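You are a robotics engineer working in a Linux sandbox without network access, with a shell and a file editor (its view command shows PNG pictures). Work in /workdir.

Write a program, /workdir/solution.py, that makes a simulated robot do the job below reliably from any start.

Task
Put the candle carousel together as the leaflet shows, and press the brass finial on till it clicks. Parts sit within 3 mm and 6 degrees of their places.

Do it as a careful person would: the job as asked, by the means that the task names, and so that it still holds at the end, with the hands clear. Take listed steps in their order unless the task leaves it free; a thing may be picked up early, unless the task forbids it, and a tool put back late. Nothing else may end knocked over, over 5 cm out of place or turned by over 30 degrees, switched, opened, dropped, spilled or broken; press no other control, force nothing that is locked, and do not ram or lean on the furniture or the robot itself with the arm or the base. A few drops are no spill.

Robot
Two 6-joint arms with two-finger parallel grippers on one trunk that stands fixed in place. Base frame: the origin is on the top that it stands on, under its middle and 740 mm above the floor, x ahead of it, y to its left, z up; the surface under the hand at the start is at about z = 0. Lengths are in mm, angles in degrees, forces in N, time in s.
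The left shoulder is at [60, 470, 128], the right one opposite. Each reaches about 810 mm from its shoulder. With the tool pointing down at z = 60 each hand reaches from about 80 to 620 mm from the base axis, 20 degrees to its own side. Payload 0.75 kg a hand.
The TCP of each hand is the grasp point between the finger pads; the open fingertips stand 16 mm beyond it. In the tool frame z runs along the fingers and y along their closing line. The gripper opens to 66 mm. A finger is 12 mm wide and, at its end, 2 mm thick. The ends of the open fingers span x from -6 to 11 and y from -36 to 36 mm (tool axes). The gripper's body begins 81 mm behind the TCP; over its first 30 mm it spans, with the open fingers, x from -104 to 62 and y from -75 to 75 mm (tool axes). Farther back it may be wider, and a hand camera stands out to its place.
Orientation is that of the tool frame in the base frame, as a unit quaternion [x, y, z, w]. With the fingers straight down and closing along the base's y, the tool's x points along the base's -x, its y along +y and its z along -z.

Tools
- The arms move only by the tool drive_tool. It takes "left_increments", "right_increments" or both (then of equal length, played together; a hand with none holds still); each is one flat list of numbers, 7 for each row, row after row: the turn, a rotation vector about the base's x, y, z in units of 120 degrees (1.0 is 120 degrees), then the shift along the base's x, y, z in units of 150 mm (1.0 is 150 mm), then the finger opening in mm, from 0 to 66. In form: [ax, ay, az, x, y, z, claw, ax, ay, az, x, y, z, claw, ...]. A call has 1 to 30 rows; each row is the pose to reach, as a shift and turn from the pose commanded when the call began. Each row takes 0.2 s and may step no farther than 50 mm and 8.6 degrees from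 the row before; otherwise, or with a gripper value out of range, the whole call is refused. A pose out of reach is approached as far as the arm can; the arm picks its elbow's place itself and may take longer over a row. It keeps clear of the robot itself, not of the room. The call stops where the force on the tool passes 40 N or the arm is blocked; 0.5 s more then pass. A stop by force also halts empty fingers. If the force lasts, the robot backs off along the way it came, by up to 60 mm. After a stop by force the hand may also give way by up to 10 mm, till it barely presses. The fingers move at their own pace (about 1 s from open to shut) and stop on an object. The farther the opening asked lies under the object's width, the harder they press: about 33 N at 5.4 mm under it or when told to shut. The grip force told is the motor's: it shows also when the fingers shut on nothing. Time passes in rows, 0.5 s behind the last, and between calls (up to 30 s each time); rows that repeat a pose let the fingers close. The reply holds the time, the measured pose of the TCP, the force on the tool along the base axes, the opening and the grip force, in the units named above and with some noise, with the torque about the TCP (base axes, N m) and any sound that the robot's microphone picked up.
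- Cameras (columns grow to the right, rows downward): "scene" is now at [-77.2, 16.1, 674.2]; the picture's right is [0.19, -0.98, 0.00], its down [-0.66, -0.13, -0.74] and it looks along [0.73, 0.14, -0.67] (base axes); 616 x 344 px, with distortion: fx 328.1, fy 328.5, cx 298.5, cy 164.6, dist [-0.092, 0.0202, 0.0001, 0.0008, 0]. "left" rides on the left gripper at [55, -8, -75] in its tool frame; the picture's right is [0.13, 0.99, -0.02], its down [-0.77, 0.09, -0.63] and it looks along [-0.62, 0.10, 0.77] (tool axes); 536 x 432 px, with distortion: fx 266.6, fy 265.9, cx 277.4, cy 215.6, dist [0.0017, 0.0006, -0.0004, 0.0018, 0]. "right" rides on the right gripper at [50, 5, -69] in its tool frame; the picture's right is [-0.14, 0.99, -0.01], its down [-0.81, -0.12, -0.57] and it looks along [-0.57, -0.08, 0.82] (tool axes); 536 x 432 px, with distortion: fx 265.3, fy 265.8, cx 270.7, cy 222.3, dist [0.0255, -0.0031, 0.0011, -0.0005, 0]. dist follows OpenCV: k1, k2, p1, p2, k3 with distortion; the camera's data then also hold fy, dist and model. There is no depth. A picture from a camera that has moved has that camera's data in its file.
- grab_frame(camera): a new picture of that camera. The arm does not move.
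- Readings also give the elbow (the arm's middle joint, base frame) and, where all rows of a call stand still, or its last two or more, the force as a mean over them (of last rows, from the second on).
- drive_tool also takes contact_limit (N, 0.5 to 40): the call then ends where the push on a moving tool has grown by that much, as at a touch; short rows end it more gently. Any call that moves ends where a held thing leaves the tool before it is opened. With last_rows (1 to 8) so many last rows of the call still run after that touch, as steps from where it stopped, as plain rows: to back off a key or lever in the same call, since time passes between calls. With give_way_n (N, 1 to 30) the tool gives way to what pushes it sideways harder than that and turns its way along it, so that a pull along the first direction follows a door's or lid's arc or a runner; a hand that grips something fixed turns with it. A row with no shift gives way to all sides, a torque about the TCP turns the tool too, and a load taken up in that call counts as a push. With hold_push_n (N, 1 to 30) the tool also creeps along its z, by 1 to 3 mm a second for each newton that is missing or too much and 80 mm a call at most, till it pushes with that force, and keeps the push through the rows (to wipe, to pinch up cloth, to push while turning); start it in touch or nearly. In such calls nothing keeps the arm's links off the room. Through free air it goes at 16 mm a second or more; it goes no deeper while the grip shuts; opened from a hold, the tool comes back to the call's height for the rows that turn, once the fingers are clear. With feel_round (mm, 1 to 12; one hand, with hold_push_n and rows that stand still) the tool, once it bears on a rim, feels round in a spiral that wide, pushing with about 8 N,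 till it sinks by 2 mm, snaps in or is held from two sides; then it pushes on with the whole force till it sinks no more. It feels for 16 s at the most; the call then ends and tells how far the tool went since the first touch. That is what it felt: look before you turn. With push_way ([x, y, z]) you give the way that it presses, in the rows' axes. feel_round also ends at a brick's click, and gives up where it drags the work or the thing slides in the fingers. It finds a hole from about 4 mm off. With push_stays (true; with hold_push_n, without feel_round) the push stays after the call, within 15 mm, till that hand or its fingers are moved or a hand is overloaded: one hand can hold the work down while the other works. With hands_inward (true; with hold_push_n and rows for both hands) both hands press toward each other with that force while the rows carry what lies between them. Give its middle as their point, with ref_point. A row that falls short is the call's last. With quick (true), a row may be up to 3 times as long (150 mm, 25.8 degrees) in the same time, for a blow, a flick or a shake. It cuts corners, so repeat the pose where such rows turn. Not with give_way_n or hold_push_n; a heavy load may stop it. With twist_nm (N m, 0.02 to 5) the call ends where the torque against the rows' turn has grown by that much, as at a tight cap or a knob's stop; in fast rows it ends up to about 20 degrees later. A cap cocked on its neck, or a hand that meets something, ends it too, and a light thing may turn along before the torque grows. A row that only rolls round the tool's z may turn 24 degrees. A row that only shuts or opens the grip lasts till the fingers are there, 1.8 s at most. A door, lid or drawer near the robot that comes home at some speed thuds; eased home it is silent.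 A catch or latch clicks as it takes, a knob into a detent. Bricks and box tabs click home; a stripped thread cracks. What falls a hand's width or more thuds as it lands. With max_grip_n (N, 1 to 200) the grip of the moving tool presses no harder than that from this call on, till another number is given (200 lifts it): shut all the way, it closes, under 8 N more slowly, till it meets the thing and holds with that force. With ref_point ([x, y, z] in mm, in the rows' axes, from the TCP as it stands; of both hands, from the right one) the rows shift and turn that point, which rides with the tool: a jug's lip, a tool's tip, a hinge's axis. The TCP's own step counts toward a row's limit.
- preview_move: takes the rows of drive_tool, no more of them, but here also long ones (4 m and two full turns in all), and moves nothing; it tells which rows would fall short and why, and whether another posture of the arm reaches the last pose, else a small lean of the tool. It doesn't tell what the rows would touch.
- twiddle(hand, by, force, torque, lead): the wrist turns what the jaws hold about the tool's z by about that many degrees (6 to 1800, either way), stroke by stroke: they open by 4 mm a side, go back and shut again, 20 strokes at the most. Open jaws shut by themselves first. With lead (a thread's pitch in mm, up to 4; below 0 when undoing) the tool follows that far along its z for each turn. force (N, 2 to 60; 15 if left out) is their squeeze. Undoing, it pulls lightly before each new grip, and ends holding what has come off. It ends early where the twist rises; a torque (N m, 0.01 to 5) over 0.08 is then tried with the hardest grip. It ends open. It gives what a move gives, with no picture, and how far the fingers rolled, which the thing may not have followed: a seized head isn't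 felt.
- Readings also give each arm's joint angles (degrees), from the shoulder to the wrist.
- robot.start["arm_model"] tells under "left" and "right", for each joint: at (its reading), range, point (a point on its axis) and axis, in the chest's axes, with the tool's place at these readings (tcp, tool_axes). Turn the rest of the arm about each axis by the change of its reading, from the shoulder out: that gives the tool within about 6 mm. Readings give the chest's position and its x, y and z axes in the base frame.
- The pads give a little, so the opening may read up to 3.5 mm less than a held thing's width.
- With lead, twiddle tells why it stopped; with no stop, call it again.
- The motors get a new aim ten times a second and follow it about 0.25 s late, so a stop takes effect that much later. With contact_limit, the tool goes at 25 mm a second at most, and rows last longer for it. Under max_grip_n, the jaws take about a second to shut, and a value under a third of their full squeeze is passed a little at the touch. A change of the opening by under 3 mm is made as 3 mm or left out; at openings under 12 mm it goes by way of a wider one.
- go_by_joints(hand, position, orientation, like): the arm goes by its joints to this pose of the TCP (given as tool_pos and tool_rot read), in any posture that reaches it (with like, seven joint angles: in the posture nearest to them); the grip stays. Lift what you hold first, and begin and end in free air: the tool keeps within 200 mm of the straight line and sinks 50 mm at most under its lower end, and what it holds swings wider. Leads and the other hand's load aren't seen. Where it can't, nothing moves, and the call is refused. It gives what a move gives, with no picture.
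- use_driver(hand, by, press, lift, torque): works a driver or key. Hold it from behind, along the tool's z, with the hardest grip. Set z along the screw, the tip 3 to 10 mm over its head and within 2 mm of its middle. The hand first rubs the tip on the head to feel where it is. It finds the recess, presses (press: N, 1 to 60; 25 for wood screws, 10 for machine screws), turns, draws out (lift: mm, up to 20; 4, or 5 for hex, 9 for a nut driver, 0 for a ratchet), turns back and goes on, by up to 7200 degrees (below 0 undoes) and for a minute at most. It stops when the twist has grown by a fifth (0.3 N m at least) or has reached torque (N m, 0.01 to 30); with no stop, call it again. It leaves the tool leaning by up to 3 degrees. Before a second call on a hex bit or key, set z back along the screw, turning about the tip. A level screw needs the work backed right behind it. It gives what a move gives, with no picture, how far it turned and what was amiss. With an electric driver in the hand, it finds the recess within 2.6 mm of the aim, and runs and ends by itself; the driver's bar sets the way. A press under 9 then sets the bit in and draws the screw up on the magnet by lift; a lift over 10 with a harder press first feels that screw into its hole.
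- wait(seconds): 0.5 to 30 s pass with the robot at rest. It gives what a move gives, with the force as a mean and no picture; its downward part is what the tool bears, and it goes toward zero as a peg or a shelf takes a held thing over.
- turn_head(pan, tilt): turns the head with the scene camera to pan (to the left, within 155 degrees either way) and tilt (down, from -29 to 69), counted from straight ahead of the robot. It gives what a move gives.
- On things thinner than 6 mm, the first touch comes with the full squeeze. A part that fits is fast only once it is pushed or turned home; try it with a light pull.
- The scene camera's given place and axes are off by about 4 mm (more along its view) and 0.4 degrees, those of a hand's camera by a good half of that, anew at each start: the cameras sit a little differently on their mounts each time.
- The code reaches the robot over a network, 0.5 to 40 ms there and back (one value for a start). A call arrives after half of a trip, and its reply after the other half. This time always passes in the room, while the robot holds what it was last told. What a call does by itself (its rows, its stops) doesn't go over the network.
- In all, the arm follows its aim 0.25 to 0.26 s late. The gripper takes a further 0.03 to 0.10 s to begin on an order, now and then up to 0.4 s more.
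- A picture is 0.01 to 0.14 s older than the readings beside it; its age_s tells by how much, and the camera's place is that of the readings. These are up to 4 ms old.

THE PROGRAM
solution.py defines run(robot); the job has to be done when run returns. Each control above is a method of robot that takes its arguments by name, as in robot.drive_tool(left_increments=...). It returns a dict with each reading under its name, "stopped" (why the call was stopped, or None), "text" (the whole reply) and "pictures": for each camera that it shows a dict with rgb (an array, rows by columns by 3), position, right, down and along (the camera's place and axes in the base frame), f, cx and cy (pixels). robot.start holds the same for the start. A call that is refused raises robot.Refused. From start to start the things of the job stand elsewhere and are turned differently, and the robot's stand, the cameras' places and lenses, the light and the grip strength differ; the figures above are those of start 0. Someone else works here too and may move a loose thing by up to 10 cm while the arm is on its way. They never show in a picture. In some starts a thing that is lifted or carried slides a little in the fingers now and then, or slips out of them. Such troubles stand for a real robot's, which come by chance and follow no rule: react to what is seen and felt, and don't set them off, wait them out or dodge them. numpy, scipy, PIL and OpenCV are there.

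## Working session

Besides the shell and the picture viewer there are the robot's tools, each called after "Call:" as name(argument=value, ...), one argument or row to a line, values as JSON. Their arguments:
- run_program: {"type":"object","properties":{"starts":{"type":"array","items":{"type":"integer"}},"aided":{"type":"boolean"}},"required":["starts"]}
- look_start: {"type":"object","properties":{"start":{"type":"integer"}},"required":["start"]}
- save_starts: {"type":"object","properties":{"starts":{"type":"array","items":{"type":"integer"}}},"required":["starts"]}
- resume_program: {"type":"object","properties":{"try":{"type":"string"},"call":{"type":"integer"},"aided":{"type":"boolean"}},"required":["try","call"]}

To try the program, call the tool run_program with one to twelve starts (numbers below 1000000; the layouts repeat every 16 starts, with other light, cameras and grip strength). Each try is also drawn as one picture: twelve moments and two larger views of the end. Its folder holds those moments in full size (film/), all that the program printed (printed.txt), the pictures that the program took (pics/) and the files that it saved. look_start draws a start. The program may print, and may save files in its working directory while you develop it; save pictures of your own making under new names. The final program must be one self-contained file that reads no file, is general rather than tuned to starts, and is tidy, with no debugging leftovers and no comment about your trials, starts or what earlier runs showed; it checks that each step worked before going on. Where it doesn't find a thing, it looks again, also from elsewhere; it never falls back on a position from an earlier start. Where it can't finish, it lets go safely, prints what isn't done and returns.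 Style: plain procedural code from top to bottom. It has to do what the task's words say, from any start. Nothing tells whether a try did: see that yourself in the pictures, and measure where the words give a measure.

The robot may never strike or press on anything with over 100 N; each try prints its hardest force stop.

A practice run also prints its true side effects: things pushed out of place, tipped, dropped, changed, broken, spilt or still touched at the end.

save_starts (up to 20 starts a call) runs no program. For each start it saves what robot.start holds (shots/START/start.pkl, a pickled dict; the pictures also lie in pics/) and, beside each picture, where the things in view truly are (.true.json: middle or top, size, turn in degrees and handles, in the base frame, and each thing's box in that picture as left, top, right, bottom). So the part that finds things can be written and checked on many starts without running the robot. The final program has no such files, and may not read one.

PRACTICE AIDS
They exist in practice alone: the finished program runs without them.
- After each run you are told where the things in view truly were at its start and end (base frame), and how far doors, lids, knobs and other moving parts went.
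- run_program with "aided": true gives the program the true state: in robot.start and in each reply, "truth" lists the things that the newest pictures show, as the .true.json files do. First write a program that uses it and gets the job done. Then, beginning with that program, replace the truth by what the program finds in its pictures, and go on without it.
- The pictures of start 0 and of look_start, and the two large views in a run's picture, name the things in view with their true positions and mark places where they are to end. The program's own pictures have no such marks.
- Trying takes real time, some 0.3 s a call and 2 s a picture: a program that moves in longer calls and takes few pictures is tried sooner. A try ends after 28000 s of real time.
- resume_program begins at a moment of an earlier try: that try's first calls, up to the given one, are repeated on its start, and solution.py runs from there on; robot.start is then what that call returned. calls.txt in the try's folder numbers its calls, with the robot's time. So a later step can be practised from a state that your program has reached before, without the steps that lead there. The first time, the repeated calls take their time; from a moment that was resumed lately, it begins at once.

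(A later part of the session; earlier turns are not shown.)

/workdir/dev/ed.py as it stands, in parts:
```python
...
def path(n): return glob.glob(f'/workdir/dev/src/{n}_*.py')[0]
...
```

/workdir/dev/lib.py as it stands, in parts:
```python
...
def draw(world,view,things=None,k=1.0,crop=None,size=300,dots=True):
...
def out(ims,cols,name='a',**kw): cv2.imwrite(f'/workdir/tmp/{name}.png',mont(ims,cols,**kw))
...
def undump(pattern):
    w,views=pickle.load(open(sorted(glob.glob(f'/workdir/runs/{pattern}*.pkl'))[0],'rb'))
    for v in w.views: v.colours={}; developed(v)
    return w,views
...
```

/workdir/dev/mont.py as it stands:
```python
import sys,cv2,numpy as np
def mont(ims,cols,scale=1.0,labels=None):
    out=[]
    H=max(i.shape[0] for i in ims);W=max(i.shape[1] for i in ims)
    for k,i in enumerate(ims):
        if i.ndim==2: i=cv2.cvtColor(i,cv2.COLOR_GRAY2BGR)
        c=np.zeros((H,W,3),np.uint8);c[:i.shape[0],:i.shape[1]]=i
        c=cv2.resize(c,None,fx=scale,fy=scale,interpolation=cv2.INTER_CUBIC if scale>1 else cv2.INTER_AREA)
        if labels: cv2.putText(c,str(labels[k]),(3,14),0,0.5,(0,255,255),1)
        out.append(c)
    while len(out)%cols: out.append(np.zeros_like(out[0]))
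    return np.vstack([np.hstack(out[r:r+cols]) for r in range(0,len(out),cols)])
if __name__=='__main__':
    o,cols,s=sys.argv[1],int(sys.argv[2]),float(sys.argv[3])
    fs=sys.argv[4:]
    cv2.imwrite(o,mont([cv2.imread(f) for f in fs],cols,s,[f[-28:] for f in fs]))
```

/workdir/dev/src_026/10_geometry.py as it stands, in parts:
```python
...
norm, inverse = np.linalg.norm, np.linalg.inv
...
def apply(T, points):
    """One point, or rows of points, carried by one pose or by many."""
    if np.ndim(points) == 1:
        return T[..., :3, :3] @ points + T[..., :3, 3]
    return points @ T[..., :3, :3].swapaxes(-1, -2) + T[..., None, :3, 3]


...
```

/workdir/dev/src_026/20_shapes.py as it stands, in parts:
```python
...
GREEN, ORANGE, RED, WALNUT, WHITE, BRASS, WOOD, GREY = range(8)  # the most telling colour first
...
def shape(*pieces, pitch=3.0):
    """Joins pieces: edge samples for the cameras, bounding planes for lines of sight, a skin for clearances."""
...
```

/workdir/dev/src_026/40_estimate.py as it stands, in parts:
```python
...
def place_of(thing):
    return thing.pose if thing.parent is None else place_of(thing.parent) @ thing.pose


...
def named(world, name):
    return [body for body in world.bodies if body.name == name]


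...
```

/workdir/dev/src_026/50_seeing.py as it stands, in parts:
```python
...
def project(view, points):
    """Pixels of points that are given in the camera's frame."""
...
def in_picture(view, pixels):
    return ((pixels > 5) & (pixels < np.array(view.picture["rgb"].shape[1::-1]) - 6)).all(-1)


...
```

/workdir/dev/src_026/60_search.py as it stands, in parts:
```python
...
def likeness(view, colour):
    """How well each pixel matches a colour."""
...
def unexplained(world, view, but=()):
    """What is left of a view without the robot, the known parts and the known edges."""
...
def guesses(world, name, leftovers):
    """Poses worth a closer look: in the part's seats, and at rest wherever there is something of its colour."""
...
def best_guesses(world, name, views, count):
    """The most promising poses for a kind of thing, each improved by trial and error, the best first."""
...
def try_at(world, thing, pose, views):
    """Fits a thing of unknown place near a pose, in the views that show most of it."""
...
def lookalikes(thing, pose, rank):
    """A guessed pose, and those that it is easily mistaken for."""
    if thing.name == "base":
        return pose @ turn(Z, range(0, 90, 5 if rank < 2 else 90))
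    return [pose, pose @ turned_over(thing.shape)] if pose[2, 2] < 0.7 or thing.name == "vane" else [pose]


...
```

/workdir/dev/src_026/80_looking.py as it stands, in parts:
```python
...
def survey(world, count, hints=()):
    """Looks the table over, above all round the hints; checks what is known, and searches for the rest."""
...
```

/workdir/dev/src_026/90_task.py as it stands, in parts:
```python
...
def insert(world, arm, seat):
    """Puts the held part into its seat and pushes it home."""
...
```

Call:
run_program(
  starts=[144,145,146,147,152,153,154,156],
)

```text
start 144: the program ran to its end; ended at 2368 s after 1587 calls; force stops 0; side effects: none; picture: runs/026_start144/film.png
truly, at the start (base frame, mm): carousel base middle [446.0, 33.0, 20.0], turned 76.0 degrees; turned pillar middle [379.0, -348.0, 68.0], turned 94.0 degrees; little candle middle [439.0, -344.0, 40.0], turned 94.0 degrees; turned pillar middle [375.0, -293.0, 68.0], turned 94.0 degrees; little candle middle [435.0, -288.0, 40.0], turned 94.0 degrees; turned pillar middle [371.0, -237.0, 68.0], turned 94.0 degrees; little candle middle [431.0, -233.0, 40.0], turned 94.0 degrees; turned pillar middle [367.0, -182.0, 68.0], turned 94.0 degrees; little candle middle [427.0, -177.0, 40.0], turned -101.0 degrees; spindle turntable middle [553.0, -315.0, 77.0], turned 94.0 degrees; top cross middle [544.0, -195.0, 20.0], turned 94.0 degrees; little fir tree middle [462.0, 463.0, 32.0], turned 28.0 degrees; toadstool middle [418.0, 491.0, 24.0], turned 0.0 degrees; vane hub middle [638.0, 465.0, 7.0], turned -41.0 degrees; carousel vane middle [444.0, 209.0, 26.0], turned 177.0 degrees; carousel vane middle [447.0, 266.0, 26.0], turned 177.0 degrees
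truly, at the end (base frame, mm): carousel base middle [408.0, 2.0, 20.0], turned -32.0 degrees; turned pillar middle [468.0, 15.0, 71.0], turned -96.0 degrees; little candle middle [451.0, 69.0, 57.0], turned -128.0 degrees; turned pillar middle [395.0, 62.0, 71.0], turned -128.0 degrees; little candle middle [366.0, -66.0, 57.0], turned -22.0 degrees; turned pillar middle [422.0, -58.0, 71.0], turned 135.0 degrees; little candle middle [477.0, -41.0, 57.0], turned 62.0 degrees; turned pillar middle [348.0, -12.0, 71.0], turned 121.0 degrees; little candle middle [341.0, 43.0, 57.0], turned -174.0 degrees; spindle turntable middle [409.0, 2.0, 94.0], turned -66.0 degrees; top cross middle [409.0, 2.0, 123.0], turned 148.0 degrees; little fir tree middle [420.0, -24.0, 58.0], turned 172.0 degrees; toadstool middle [397.0, 27.0, 50.0], turned 120.0 degrees; vane hub middle [408.0, 2.0, 147.0], turned -178.0 degrees; carousel vane middle [438.0, 55.0, 155.0], turned 61.0 degrees; carousel vane middle [470.0, 3.0, 155.0], turned 2.0 degrees
Looking again, as the finial was not found.
Looking again, as the finial was not found.
Looking again, as the finial was not found.
Looking again, as the finial was not found.
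Looking again, as the finial was not found.
Looking again, as the finial was not found.
Looking again, as the finial was not found.
Looking again, as the finial was not found.
Looking again, as the finial was not found.
Not fitted: finial.

start 145: the program ran to its end; ended at 1572 s after 1147 calls; force stops 0; side effects: none; picture: runs/026_start145/film.png
truly, at the start (base frame, mm): carousel base middle [453.0, 30.0, 15.0], turned 81.0 degrees; turned pillar middle [344.0, -333.0, 69.0], turned 83.0 degrees; little candle middle [411.0, -341.0, 38.0], turned 83.0 degrees; turned pillar middle [351.0, -270.0, 69.0], turned 83.0 degrees; little candle middle [419.0, -279.0, 38.0], turned 83.0 degrees; turned pillar middle [359.0, -208.0, 69.0], turned 83.0 degrees; little candle middle [426.0, -216.0, 38.0], turned 83.0 degrees; turned pillar middle [367.0, -146.0, 69.0], turned 140.0 degrees; little candle middle [410.0, -165.0, 38.0], turned -119.0 degrees; spindle turntable middle [543.0, -334.0, 80.0], turned 83.0 degrees; top cross middle [560.0, -199.0, 15.0], turned 83.0 degrees; little fir tree middle [646.0, 407.0, 37.0], turned -32.0 degrees; toadstool middle [525.0, 482.0, 20.0], turned -12.0 degrees; vane hub middle [416.0, 503.0, 1.0], turned 15.0 degrees; carousel vane middle [460.0, 183.0, 22.0], turned -177.0 degrees; carousel vane middle [471.0, 268.0, 22.0], turned -178.0 degrees
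truly, at the end (base frame, mm): carousel base middle [418.0, 17.0, 15.0], turned -25.0 degrees; turned pillar middle [484.0, 41.0, 72.0], turned -124.0 degrees; little candle middle [499.0, -21.0, 57.0], turned 46.0 degrees; turned pillar middle [352.0, -6.0, 72.0], turned -115.0 degrees; little candle middle [379.0, -64.0, 57.0], turned -52.0 degrees; turned pillar middle [394.0, 82.0, 72.0], turned -154.0 degrees; little candle middle [336.0, 56.0, 56.0], turned -116.0 degrees; turned pillar middle [441.0, -48.0, 72.0], turned 6.0 degrees; little candle middle [456.0, 99.0, 56.0], turned 115.0 degrees; spindle turntable middle [418.0, 17.0, 99.0], turned 118.0 degrees; top cross middle [418.0, 17.0, 131.0], turned 155.0 degrees; little fir tree middle [433.0, -11.0, 58.0], turned 117.0 degrees; toadstool middle [402.0, 46.0, 49.0], turned 125.0 degrees; vane hub middle [418.0, 17.0, 158.0], turned 125.0 degrees; carousel vane middle [349.0, 11.0, 167.0], turned -175.0 degrees; carousel vane middle [447.0, 80.0, 167.0], turned 65.0 degrees
The carousel is complete and the finial has clicked.

start 146: the program ran to its end; ended at 1650 s after 1206 calls; force stops 0; side effects: none; picture: runs/026_start146/film.png
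truly, at the start (base frame, mm): carousel base middle [466.0, -62.0, 11.0], turned 91.0 degrees; turned pillar middle [423.0, -436.0, 61.0], turned 87.0 degrees; little candle middle [485.0, -440.0, 32.0], turned 87.0 degrees; turned pillar middle [426.0, -379.0, 61.0], turned 87.0 degrees; little candle middle [488.0, -382.0, 32.0], turned 87.0 degrees; turned pillar middle [429.0, -321.0, 61.0], turned 87.0 degrees; little candle middle [491.0, -325.0, 32.0], turned 87.0 degrees; turned pillar middle [432.0, -264.0, 61.0], turned 87.0 degrees; little candle middle [494.0, -267.0, 32.0], turned 87.0 degrees; spindle turntable middle [606.0, -425.0, 71.0], turned 87.0 degrees; top cross middle [612.0, -301.0, 11.0], turned 87.0 degrees; little fir tree middle [441.0, 321.0, 31.0], turned 137.0 degrees; toadstool middle [392.0, 372.0, 15.0], turned 65.0 degrees; vane hub middle [659.0, 416.0, -2.0], turned -111.0 degrees; carousel vane middle [494.0, 115.0, 17.0], turned -179.0 degrees; carousel vane middle [492.0, 175.0, 17.0], turned -179.0 degrees
truly, at the end (base frame, mm): carousel base middle [449.0, -34.0, 11.0], turned 148.0 degrees; turned pillar middle [387.0, -48.0, 63.0], turned 84.0 degrees; little candle middle [492.0, 37.0, 49.0], turned 163.0 degrees; turned pillar middle [511.0, -19.0, 63.0], turned -173.0 degrees; little candle middle [379.0, 10.0, 49.0], turned -31.0 degrees; turned pillar middle [463.0, -96.0, 63.0], turned 59.0 degrees; little candle middle [406.0, -104.0, 49.0], turned -55.0 degrees; turned pillar middle [434.0, 28.0, 63.0], turned -127.0 degrees; little candle middle [519.0, -77.0, 49.0], turned -144.0 degrees; spindle turntable middle [449.0, -34.0, 88.0], turned -75.0 degrees; top cross middle [449.0, -33.0, 118.0], turned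 148.0 degrees; little fir tree middle [441.0, -5.0, 50.0], turned 8.0 degrees; toadstool middle [457.0, -62.0, 42.0], turned -104.0 degrees; vane hub middle [448.0, -34.0, 142.0], turned 120.0 degrees; carousel vane middle [481.0, 21.0, 151.0], turned 60.0 degrees; carousel vane middle [512.0, -34.0, 151.0], turned 0.0 degrees
The carousel is complete and the finial has clicked.

start 147: the program ran to its end; ended at 1542 s after 1084 calls; force stops 0; side effects: none; picture: runs/026_start147/film.png
truly, at the start (base frame, mm): carousel base middle [442.0, -65.0, 15.0], turned 75.0 degrees; turned pillar middle [324.0, -430.0, 67.0], turned 83.0 degrees; little candle middle [390.0, -437.0, 37.0], turned 83.0 degrees; turned pillar middle [331.0, -369.0, 67.0], turned 83.0 degrees; little candle middle [397.0, -376.0, 37.0], turned 83.0 degrees; turned pillar middle [338.0, -308.0, 67.0], turned 83.0 degrees; little candle middle [404.0, -315.0, 37.0], turned 83.0 degrees; turned pillar middle [345.0, -247.0, 67.0], turned -177.0 degrees; little candle middle [391.0, -255.0, 37.0], turned 119.0 degrees; spindle turntable middle [520.0, -430.0, 78.0], turned 83.0 degrees; top cross middle [535.0, -297.0, 15.0], turned 83.0 degrees; little fir tree middle [580.0, 291.0, 36.0], turned -41.0 degrees; toadstool middle [417.0, 312.0, 28.0], turned -68.0 degrees; vane hub middle [512.0, 401.0, 0.0], turned -139.0 degrees; carousel vane middle [426.0, 112.0, 22.0], turned -32.0 degrees; carousel vane middle [439.0, 174.0, 21.0], turned 169.0 degrees
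truly, at the end (base frame, mm): carousel base middle [420.0, -53.0, 15.0], turned 42.0 degrees; turned pillar middle [424.0, 15.0, 70.0], turned -25.0 degrees; little candle middle [486.0, 5.0, 55.0], turned 22.0 degrees; turned pillar middle [488.0, -57.0, 70.0], turned -76.0 degrees; little candle middle [361.0, 13.0, 55.0], turned -175.0 degrees; turned pillar middle [352.0, -50.0, 70.0], turned 140.0 degrees; little candle middle [479.0, -119.0, 55.0], turned 50.0 degrees; turned pillar middle [416.0, -121.0, 70.0], turned 42.0 degrees; little candle middle [354.0, -112.0, 55.0], turned 135.0 degrees; spindle turntable middle [420.0, -53.0, 96.0], turned -176.0 degrees; top cross middle [420.0, -53.0, 128.0], turned -138.0 degrees; little fir tree middle [452.0, -51.0, 57.0], turned 131.0 degrees; toadstool middle [389.0, -56.0, 48.0], turned 164.0 degrees; vane hub middle [420.0, -53.0, 155.0], turned -118.0 degrees; carousel vane middle [385.0, 4.0, 164.0], turned 122.0 degrees; carousel vane middle [488.0, -51.0, 164.0], turned 2.0 degrees
The carousel is complete and the finial has clicked.

start 152: the program ran to its end; ended at 1627 s after 1168 calls; force stops 0; side effects: none; picture: runs/026_start152/film.png
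truly, at the start (base frame, mm): carousel base middle [463.0, -82.0, 13.0], turned 76.0 degrees; turned pillar middle [328.0, -432.0, 61.0], turned 83.0 degrees; little candle middle [388.0, -439.0, 33.0], turned 83.0 degrees; turned pillar middle [335.0, -377.0, 61.0], turned 83.0 degrees; little candle middle [395.0, -384.0, 33.0], turned 83.0 degrees; turned pillar middle [341.0, -321.0, 61.0], turned 83.0 degrees; little candle middle [401.0, -328.0, 33.0], turned 83.0 degrees; turned pillar middle [348.0, -266.0, 61.0], turned 83.0 degrees; little candle middle [408.0, -273.0, 33.0], turned 83.0 degrees; spindle turntable middle [506.0, -433.0, 70.0], turned 83.0 degrees; top cross middle [520.0, -312.0, 13.0], turned 83.0 degrees; little fir tree middle [488.0, 394.0, 25.0], turned 163.0 degrees; toadstool middle [409.0, 385.0, 17.0], turned -129.0 degrees; vane hub middle [620.0, 381.0, 0.0], turned -40.0 degrees; carousel vane middle [445.0, 123.0, 19.0], turned 177.0 degrees; carousel vane middle [449.0, 181.0, 19.0], turned 177.0 degrees
truly, at the end (base frame, mm): carousel base middle [408.0, -23.0, 13.0], turned -33.0 degrees; turned pillar middle [469.0, -11.0, 64.0], turned -97.0 degrees; little candle middle [475.0, -66.0, 50.0], turned -47.0 degrees; turned pillar middle [421.0, -84.0, 64.0], turned -139.0 degrees; little candle middle [452.0, 44.0, 50.0], turned -41.0 degrees; turned pillar middle [395.0, 37.0, 64.0], turned 110.0 degrees; little candle middle [364.0, -90.0, 50.0], turned -119.0 degrees; turned pillar middle [348.0, -36.0, 64.0], turned -110.0 degrees; little candle middle [341.0, 20.0, 50.0], turned 156.0 degrees; spindle turntable middle [408.0, -23.0, 87.0], turned -75.0 degrees; top cross middle [408.0, -23.0, 116.0], turned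 -123.0 degrees; little fir tree middle [415.0, -51.0, 51.0], turned 180.0 degrees; toadstool middle [400.0, 5.0, 43.0], turned 21.0 degrees; vane hub middle [408.0, -23.0, 140.0], turned 4.0 degrees; carousel vane middle [470.0, -18.0, 148.0], turned 4.0 degrees; carousel vane middle [381.0, -78.0, 148.0], turned -116.0 degrees
Looking again, as the vane is not where it was put.
The carousel is complete and the finial has clicked.

start 153: the program ran to its end; ended at 1549 s after 1122 calls; force stops 0; side effects: none; picture: runs/026_start153/film.png
truly, at the start (base frame, mm): carousel base middle [391.0, 91.0, 15.0], turned 93.0 degrees; turned pillar middle [375.0, -296.0, 65.0], turned 91.0 degrees; little candle middle [438.0, -294.0, 36.0], turned 91.0 degrees; turned pillar middle [374.0, -237.0, 65.0], turned 91.0 degrees; little candle middle [437.0, -236.0, 36.0], turned 91.0 degrees; turned pillar middle [372.0, -178.0, 65.0], turned 91.0 degrees; little candle middle [436.0, -177.0, 36.0], turned 91.0 degrees; turned pillar middle [371.0, -120.0, 65.0], turned 91.0 degrees; little candle middle [435.0, -118.0, 36.0], turned 89.0 degrees; spindle turntable middle [560.0, -270.0, 75.0], turned 91.0 degrees; top cross middle [557.0, -143.0, 15.0], turned 91.0 degrees; little fir tree middle [506.0, 532.0, 27.0], turned 176.0 degrees; toadstool middle [550.0, 539.0, 19.0], turned -165.0 degrees; vane hub middle [277.0, 522.0, 1.0], turned -21.0 degrees; carousel vane middle [373.0, 260.0, 21.0], turned -177.0 degrees; carousel vane middle [370.0, 320.0, 21.0], turned -177.0 degrees
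truly, at the end (base frame, mm): carousel base middle [386.0, 38.0, 15.0], turned 145.0 degrees; turned pillar middle [450.0, 50.0, 68.0], turned 60.0 degrees; little candle middle [433.0, 107.0, 53.0], turned -83.0 degrees; turned pillar middle [374.0, 102.0, 68.0], turned -137.0 degrees; little candle middle [338.0, -31.0, 53.0], turned 123.0 degrees; turned pillar middle [398.0, -26.0, 68.0], turned -109.0 degrees; little candle middle [316.0, 86.0, 53.0], turned 160.0 degrees; turned pillar middle [322.0, 27.0, 68.0], turned -104.0 degrees; little candle middle [455.0, -10.0, 53.0], turned -171.0 degrees; spindle turntable middle [385.0, 38.0, 93.0], turned 91.0 degrees; top cross middle [387.0, 38.0, 123.0], turned 145.0 degrees; little fir tree middle [386.0, 8.0, 55.0], turned -128.0 degrees; toadstool middle [385.0, 68.0, 46.0], turned 60.0 degrees; vane hub middle [386.0, 38.0, 148.0], turned 119.0 degrees; carousel vane middle [321.0, 39.0, 157.0], turned 179.0 degrees; carousel vane middle [419.0, 93.0, 157.0], turned 59.0 degrees
The carousel is complete and the finial has clicked.

start 154: the program ran to its end; ended at 1655 s after 1210 calls; force stops 0; side effects: none; picture: runs/026_start154/film.png
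truly, at the start (base frame, mm): carousel base middle [528.0, -101.0, 17.0], turned 82.0 degrees; turned pillar middle [423.0, -437.0, 66.0], turned 88.0 degrees; little candle middle [484.0, -439.0, 38.0], turned 88.0 degrees; turned pillar middle [425.0, -380.0, 66.0], turned 88.0 degrees; little candle middle [486.0, -382.0, 38.0], turned 88.0 degrees; turned pillar middle [427.0, -323.0, 66.0], turned 88.0 degrees; little candle middle [488.0, -325.0, 38.0], turned 88.0 degrees; turned pillar middle [429.0, -266.0, 66.0], turned 42.0 degrees; little candle middle [490.0, -269.0, 38.0], turned 29.0 degrees; spindle turntable middle [603.0, -422.0, 76.0], turned 88.0 degrees; top cross middle [607.0, -299.0, 17.0], turned 88.0 degrees; little fir tree middle [609.0, 373.0, 30.0], turned -115.0 degrees; toadstool middle [488.0, 380.0, 21.0], turned -123.0 degrees; vane hub middle [681.0, 397.0, 4.0], turned 172.0 degrees; carousel vane middle [520.0, 74.0, 8.0], turned 11.0 degrees; carousel vane middle [471.0, 179.0, 23.0], turned 179.0 degrees
truly, at the end (base frame, mm): carousel base middle [452.0, -60.0, 17.0], turned -19.0 degrees; turned pillar middle [395.0, -87.0, 69.0], turned 29.0 degrees; little candle middle [425.0, -137.0, 55.0], turned 3.0 degrees; turned pillar middle [425.0, -4.0, 69.0], turned -86.0 degrees; little candle middle [529.0, -88.0, 55.0], turned 67.0 degrees; turned pillar middle [479.0, -117.0, 69.0], turned -40.0 degrees; little candle middle [479.0, 16.0, 55.0], turned 20.0 degrees; turned pillar middle [509.0, -33.0, 69.0], turned -137.0 degrees; little candle middle [375.0, -33.0, 55.0], turned -1.0 degrees; spindle turntable middle [452.0, -60.0, 93.0], turned 114.0 degrees; top cross middle [452.0, -60.0, 122.0], turned 160.0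 degrees; little fir tree middle [464.0, -87.0, 56.0], turned -18.0 degrees; toadstool middle [440.0, -34.0, 48.0], turned -77.0 degrees; vane hub middle [452.0, -60.0, 147.0], turned 58.0 degrees; carousel vane middle [423.0, -5.0, 155.0], turned 118.0 degrees; carousel vane middle [514.0, -63.0, 155.0], turned -2.0 degrees
The carousel is complete and the finial has clicked.

start 156: the program ran to its end; ended at 2506 s after 1652 calls; force stops 0; side effects: none; picture: runs/026_start156/film.png
truly, at the start (base frame, mm): carousel base middle [437.0, 17.0, 14.0], turned 99.0 degrees; turned pillar middle [422.0, -344.0, 64.0], turned 91.0 degrees; little candle middle [485.0, -343.0, 35.0], turned 91.0 degrees; turned pillar middle [421.0, -286.0, 64.0], turned 91.0 degrees; little candle middle [484.0, -285.0, 35.0], turned 91.0 degrees; turned pillar middle [420.0, -228.0, 64.0], turned 91.0 degrees; little candle middle [483.0, -227.0, 35.0], turned 91.0 degrees; turned pillar middle [420.0, -169.0, 64.0], turned -151.0 degrees; little candle middle [483.0, -168.0, 35.0], turned 108.0 degrees; spindle turntable middle [606.0, -320.0, 74.0], turned 91.0 degrees; top cross middle [604.0, -194.0, 14.0], turned 91.0 degrees; little fir tree middle [412.0, 490.0, 26.0], turned 42.0 degrees; toadstool middle [337.0, 463.0, 18.0], turned 147.0 degrees; vane hub middle [501.0, 507.0, 0.0], turned -8.0 degrees; carousel vane middle [643.0, 157.0, 0.0], turned 1.0 degrees; carousel vane middle [436.0, 277.0, 20.0], turned -117.0 degrees
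truly, at the end (base frame, mm): carousel base middle [431.0, -1.0, 14.0], turned 148.0 degrees; turned pillar middle [493.0, 13.0, 67.0], turned 66.0 degrees; little candle middle [360.0, 44.0, 52.0], turned -136.0 degrees; turned pillar middle [367.0, -15.0, 67.0], turned 79.0 degrees; turned pillar middle [417.0, 63.0, 67.0], turned -123.0 degrees; little candle middle [386.0, -71.0, 52.0], turned 122.0 degrees; turned pillar middle [445.0, -64.0, 67.0], turned 44.0 degrees; spindle turntable middle [431.0, -1.0, 91.0], turned -91.0 degrees; top cross middle [431.0, 0.0, 122.0], turned 58.0 degrees; little fir tree middle [431.0, 29.0, 54.0], turned -145.0 degrees; vane hub middle [431.0, -1.0, 147.0], turned -113.0 degrees; carousel vane middle [456.0, 58.0, 155.0], turned 67.0 degrees; carousel vane middle [495.0, 7.0, 155.0], turned 7.0 degrees; carousel vane middle [392.0, 50.0, 155.0], turned 127.0 degrees; carousel vane middle [406.0, -60.0, 155.0], turned -113.0 degrees; carousel vane middle [367.0, -8.0, 155.0], turned -173.0 degrees
Looking again, as the vane is not where it was put.
Looking again, as the finial was not found.
Looking again, as the finial was not found.
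Looking again, as the finial was not found.
Looking again, as the finial was not found.
Looking again, as the finial was not found.
Looking again, as the finial was not found.
Looking again, as the finial was not found.
Looking again, as the finial was not found.
Looking again, as the finial is not where it was.
Not fitted: finial.
```

```bash
cd /workdir && for s in 144 145 146 147 152 153 154 156; do echo $s $(grep -h "find finial" runs/026_start$s/log.txt | head -3) / $(grep -h "=== step 1 " runs/026_start$s/log.txt | sed 's/.*unknown//'); done; grep -h "find finial" runs/02[345]_start*/log.txt | head -30; ls runs/026_start144/*survey.pkl | wc -l; cat dev/snaps.py
```

```text
144 / ['finial']
145 #55 find finial [589. 393. 10.] 0.19 0.58 123 1.00 / []
146 #57 find finial [596. 390. -2.] 0.19 0.65 141 1.10 / []
147 #81 find finial [653. 252. 11.] -0.05 0.56 95 0.86 / ['finial']
152 #56 find finial [626. 306. 9.] -0.01 0.55 148 0.92 / []
153 #55 find finial [384. 543. 2.] -0.08 0.51 213 0.84 / []
154 #53 find finial [661. 319. 15.] 0.09 0.66 136 1.08 / []
156 #1646 find finial [599. 496. 7.] 0.43 0.52 82 0.80 / ['finial']
#53 find finial [624. 303.   8.] 0.20 0.61 178 1.02
#53 find finial [393. 550.   3.] 0.23 0.69 189 1.16
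#55 find finial [658. 319.  14.] 0.20 0.64 135 1.05
#55 find finial [654. 436.  10.] 0.21 0.61 176 1.02
#56 find finial [599. 503.   1.] 0.28 0.56 127 0.96
#78 find finial [597. 348.  22.] 0.48 0.78 123 1.31
#55 find finial [472. 376.  13.] 0.30 0.59 140 1.01
#55 find finial [577. 389.  13.] 0.17 0.75 149 1.21
#53 find finial [541. 454.  10.] 0.14 0.49 140 0.80
#54 find finial [587. 393.  11.] 0.18 0.67 149 1.15
#56 find finial [593. 390.   1.] -0.02 0.64 172 1.11
#56 find finial [651. 254.  11.] 0.09 0.55 136 0.89
#745 find finial [612. 258.  11.] 0.12 0.57 84 0.90
#59 find finial [610. 359.   7.] 0.14 0.65 160 1.12
#55 find finial [389. 360.   3.] 0.13 0.71 175 1.17
#55 find finial [339. 428.   1.] 0.05 0.58 120 0.97
#56 find finial [631. 480.   9.] 0.15 0.49 145 0.80
#55 find finial [627. 304.   6.] 0.01 0.63 163 1.08
#55 find finial [391. 548.   6.] 0.03 0.69 157 1.16
#55 find finial [660. 313.  14.] -0.14 0.57 112 0.92
#1573 find finial [569. 393.   3.] -0.01 0.64 54 0.98
#87 find finial [653. 435.  10.] -0.07 0.66 80 1.04
#54 find finial [602. 500.   1.] 0.09 0.56 178 0.95
#57 find finial [597. 353.  21.] 0.99 0.72 117 1.17
#55 find finial [472. 377.  11.] 0.20 0.55 141 0.98
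#53 find finial [578. 388.  12.] 0.16 0.54 124 0.92
31
# snaps.py RUN first last [tags] : montage of dev snapshots -> tmp/a.png
import sys,pickle,glob,cv2,numpy as np
d=glob.glob(f'/workdir/runs/{sys.argv[1]}')[0]; a,b=int(sys.argv[2]),int(sys.argv[3]); tags=sys.argv[4:]
f=open(d+'/snaps.pkl','rb'); T=[]
while True:
    try: c,tag,name,j=pickle.load(f)
    except EOFError: break
    if a<=c<=b and (tag in tags or name in tags or not tags and tag!='survey'):
        im=cv2.imdecode(np.frombuffer(j,np.uint8),1)
        if tag=='survey': cv2.imwrite('/workdir/tmp/a.png',im); sys.exit()
        T+=np.split(im,im.shape[1]//320,1)
print(len(T)); T=T[:18]; n=min(6,len(T)); T+=[T[0]*0]*(-len(T)%n)
cv2.imwrite('/workdir/tmp/a.png',np.vstack([np.hstack(T[i:i+n]) for i in range(0,len(T),n)]))
```

View /workdir/runs/026_start144/film.png

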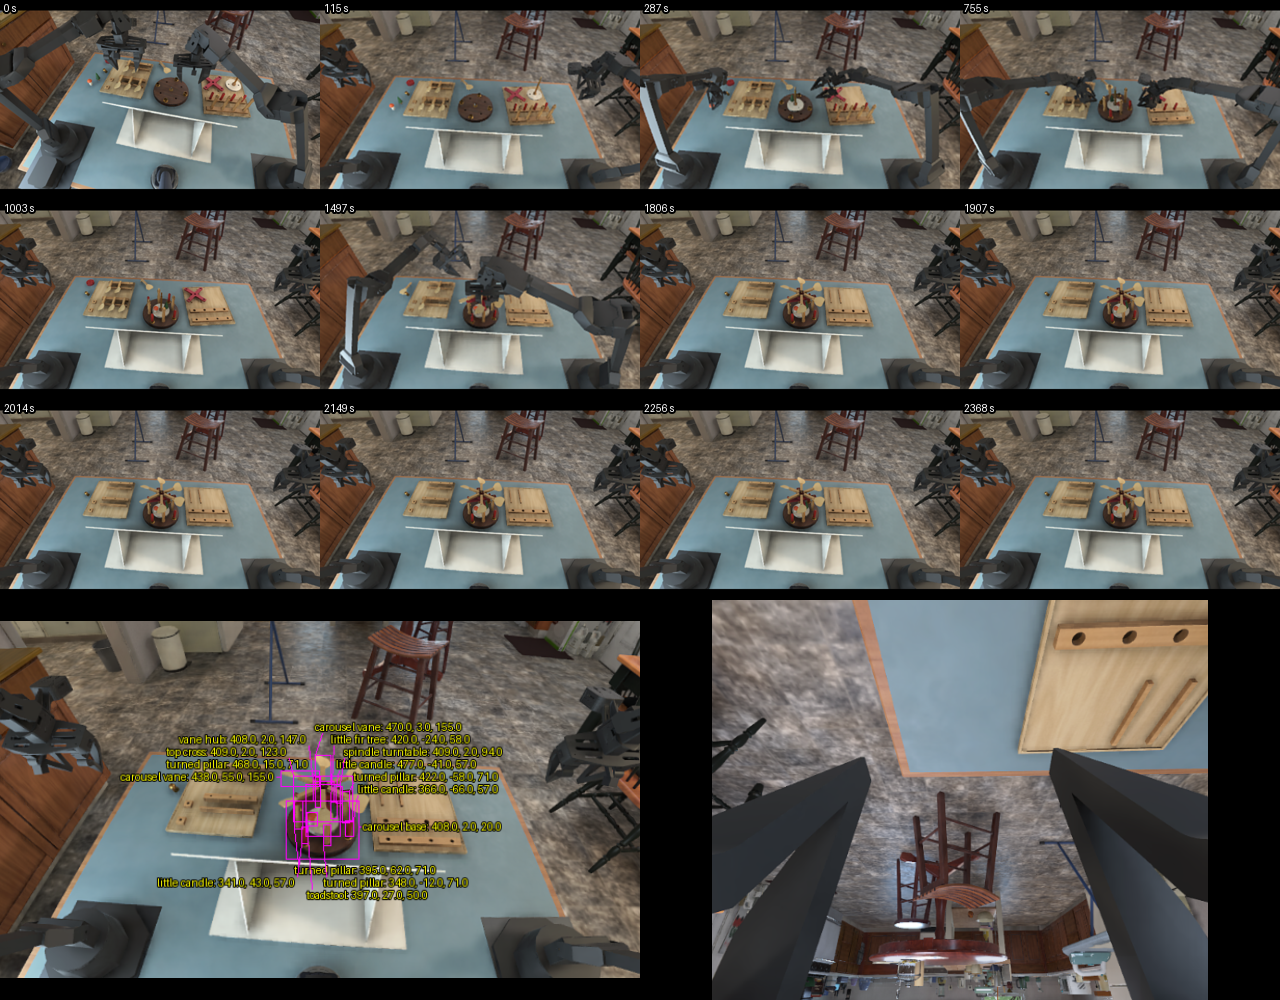

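```bash
cd /workdir && cat > tmp/t27.py <<'E'
import sys; sys.path.insert(0,'/workdir/dev')
import lib
from lib import *
ims=[]
for run,at in (('026_start144',(541,454)),('026_start156',(599,498))):
  for f in sorted(glob.glob(f'runs/{run}/world_*survey.pkl'))[0:12:4]:
    w,views=undump(f[5:-4]); p=named(w,'finial')[0]; z=place_of(w.table)[2,3]
    L=[unexplained(w,v) for v in views]; g=guesses(w,'finial',L); near=norm(apply(g,p.shape.middle)[:,:2]-at,axis=1)<15
    poses,sc=best_guesses(w,'finial',views,19); d=norm(apply(poses,p.shape.middle)[:,:2]-at,axis=1)
    print(f[-15:],'guesses near',near.sum(),'top',sc[:4],'near',sc[d<15][:5])
    for i in np.nonzero(d<15)[0][:3]:
        for pose in lookalikes(p,poses[i],i):
            m=try_at(w,p,pose,views); print('    ',apply(pose,p.shape.middle).round(),pose[:3,2],m.quality,m.count)
    vs=sorted([v for v in views if in_picture(v,project(v,apply(inverse(place_of(v)),np.array([*at,z+10.]))))],key=lambda v:norm(place_of(v)[:3,3]-[*at,0]))[:3]
    for v in (vs*3)[:3]:
        ims.append(draw(w,v,[p],crop=([*at,z+10],40),size=200,dots=False))
        px=project(v,apply(inverse(place_of(v)),np.array([*at,z+10.])))
        im=cv2.getRectSubPix(likeness(v,BRASS).astype(np.float32),(60,60),tuple(px.tolist()))[::-1,::-1]; ims.append(cv2.cvtColor(cv2.resize((im*255).astype(np.uint8),(200,200)),cv2.COLOR_GRAY2BGR))
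out(ims,6)
E
python3 tmp/t27.py
```

```text
0055_survey.pkl guesses near 292 top [0.22 0.21 0.19 0.18] near [0.22 0.21 0.19 0.18 0.17]
     [545. 452.   7.] [ 0.71  0.7  -0.02] 0.38017544477785054 150
     [547. 454.   7.] [-0.71 -0.7   0.02] 0.29948121417507306 146
     [545. 451.   5.] [ 0.67  0.72 -0.2 ] 0.3806306486373893 153
     [546. 452.   5.] [-0.67 -0.72  0.2 ] 0.2980792259869048 145
     [542. 448.   7.] [-0.56 -0.81 -0.16] 0.33524278449329525 160
     [541. 446.   7.] [0.56 0.81 0.16] 0.3487638621919845 149
0685_survey.pkl guesses near 204 top [0.08 0.08 0.07 0.07] near []
1264_survey.pkl guesses near 113 top [0.05 0.05 0.05 0.05] near []
0054_survey.pkl guesses near 306 top [0.29 0.24 0.21 0.21] near [0.29 0.24 0.21 0.21 0.21]
     [600. 500.   3.] [0.46 0.87 0.17] 0.37214836495949305 162
     [601. 502.   3.] [-0.46 -0.87 -0.17] 0.19389790028160742 171
     [603. 505.   5.] [-0.2   0.15  0.97] 0.38188077382435315 128
     [598. 495.   2.] [-0.6  -0.78  0.2 ] 0.25065364845206917 151
     [596. 493.   2.] [ 0.6   0.78 -0.2 ] 0.33123532679953344 185
0734_survey.pkl guesses near 475 top [0.23 0.22 0.19 0.19] near [0.23 0.19 0.19 0.19 0.18]
     [598. 501.   4.] [0.55 0.82 0.19] 0.4458684566991158 95
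     [599. 503.   4.] [-0.55 -0.82 -0.19] 0.3874385140037679 83
     [594. 496.  10.] [-0.6  -0.77  0.22] 0.3559601807080209 85
     [593. 494.  10.] [ 0.6   0.77 -0.22] 0.32571779336239637 112
     [596. 498.  -1.] [-0.64 -0.76  0.12] 0.3514900845512513 81
     [595. 496.  -1.] [ 0.64  0.76 -0.12] 0.36155460727050526 105
1234_survey.pkl guesses near 191 top [0.07 0.07 0.07 0.07] near []
```

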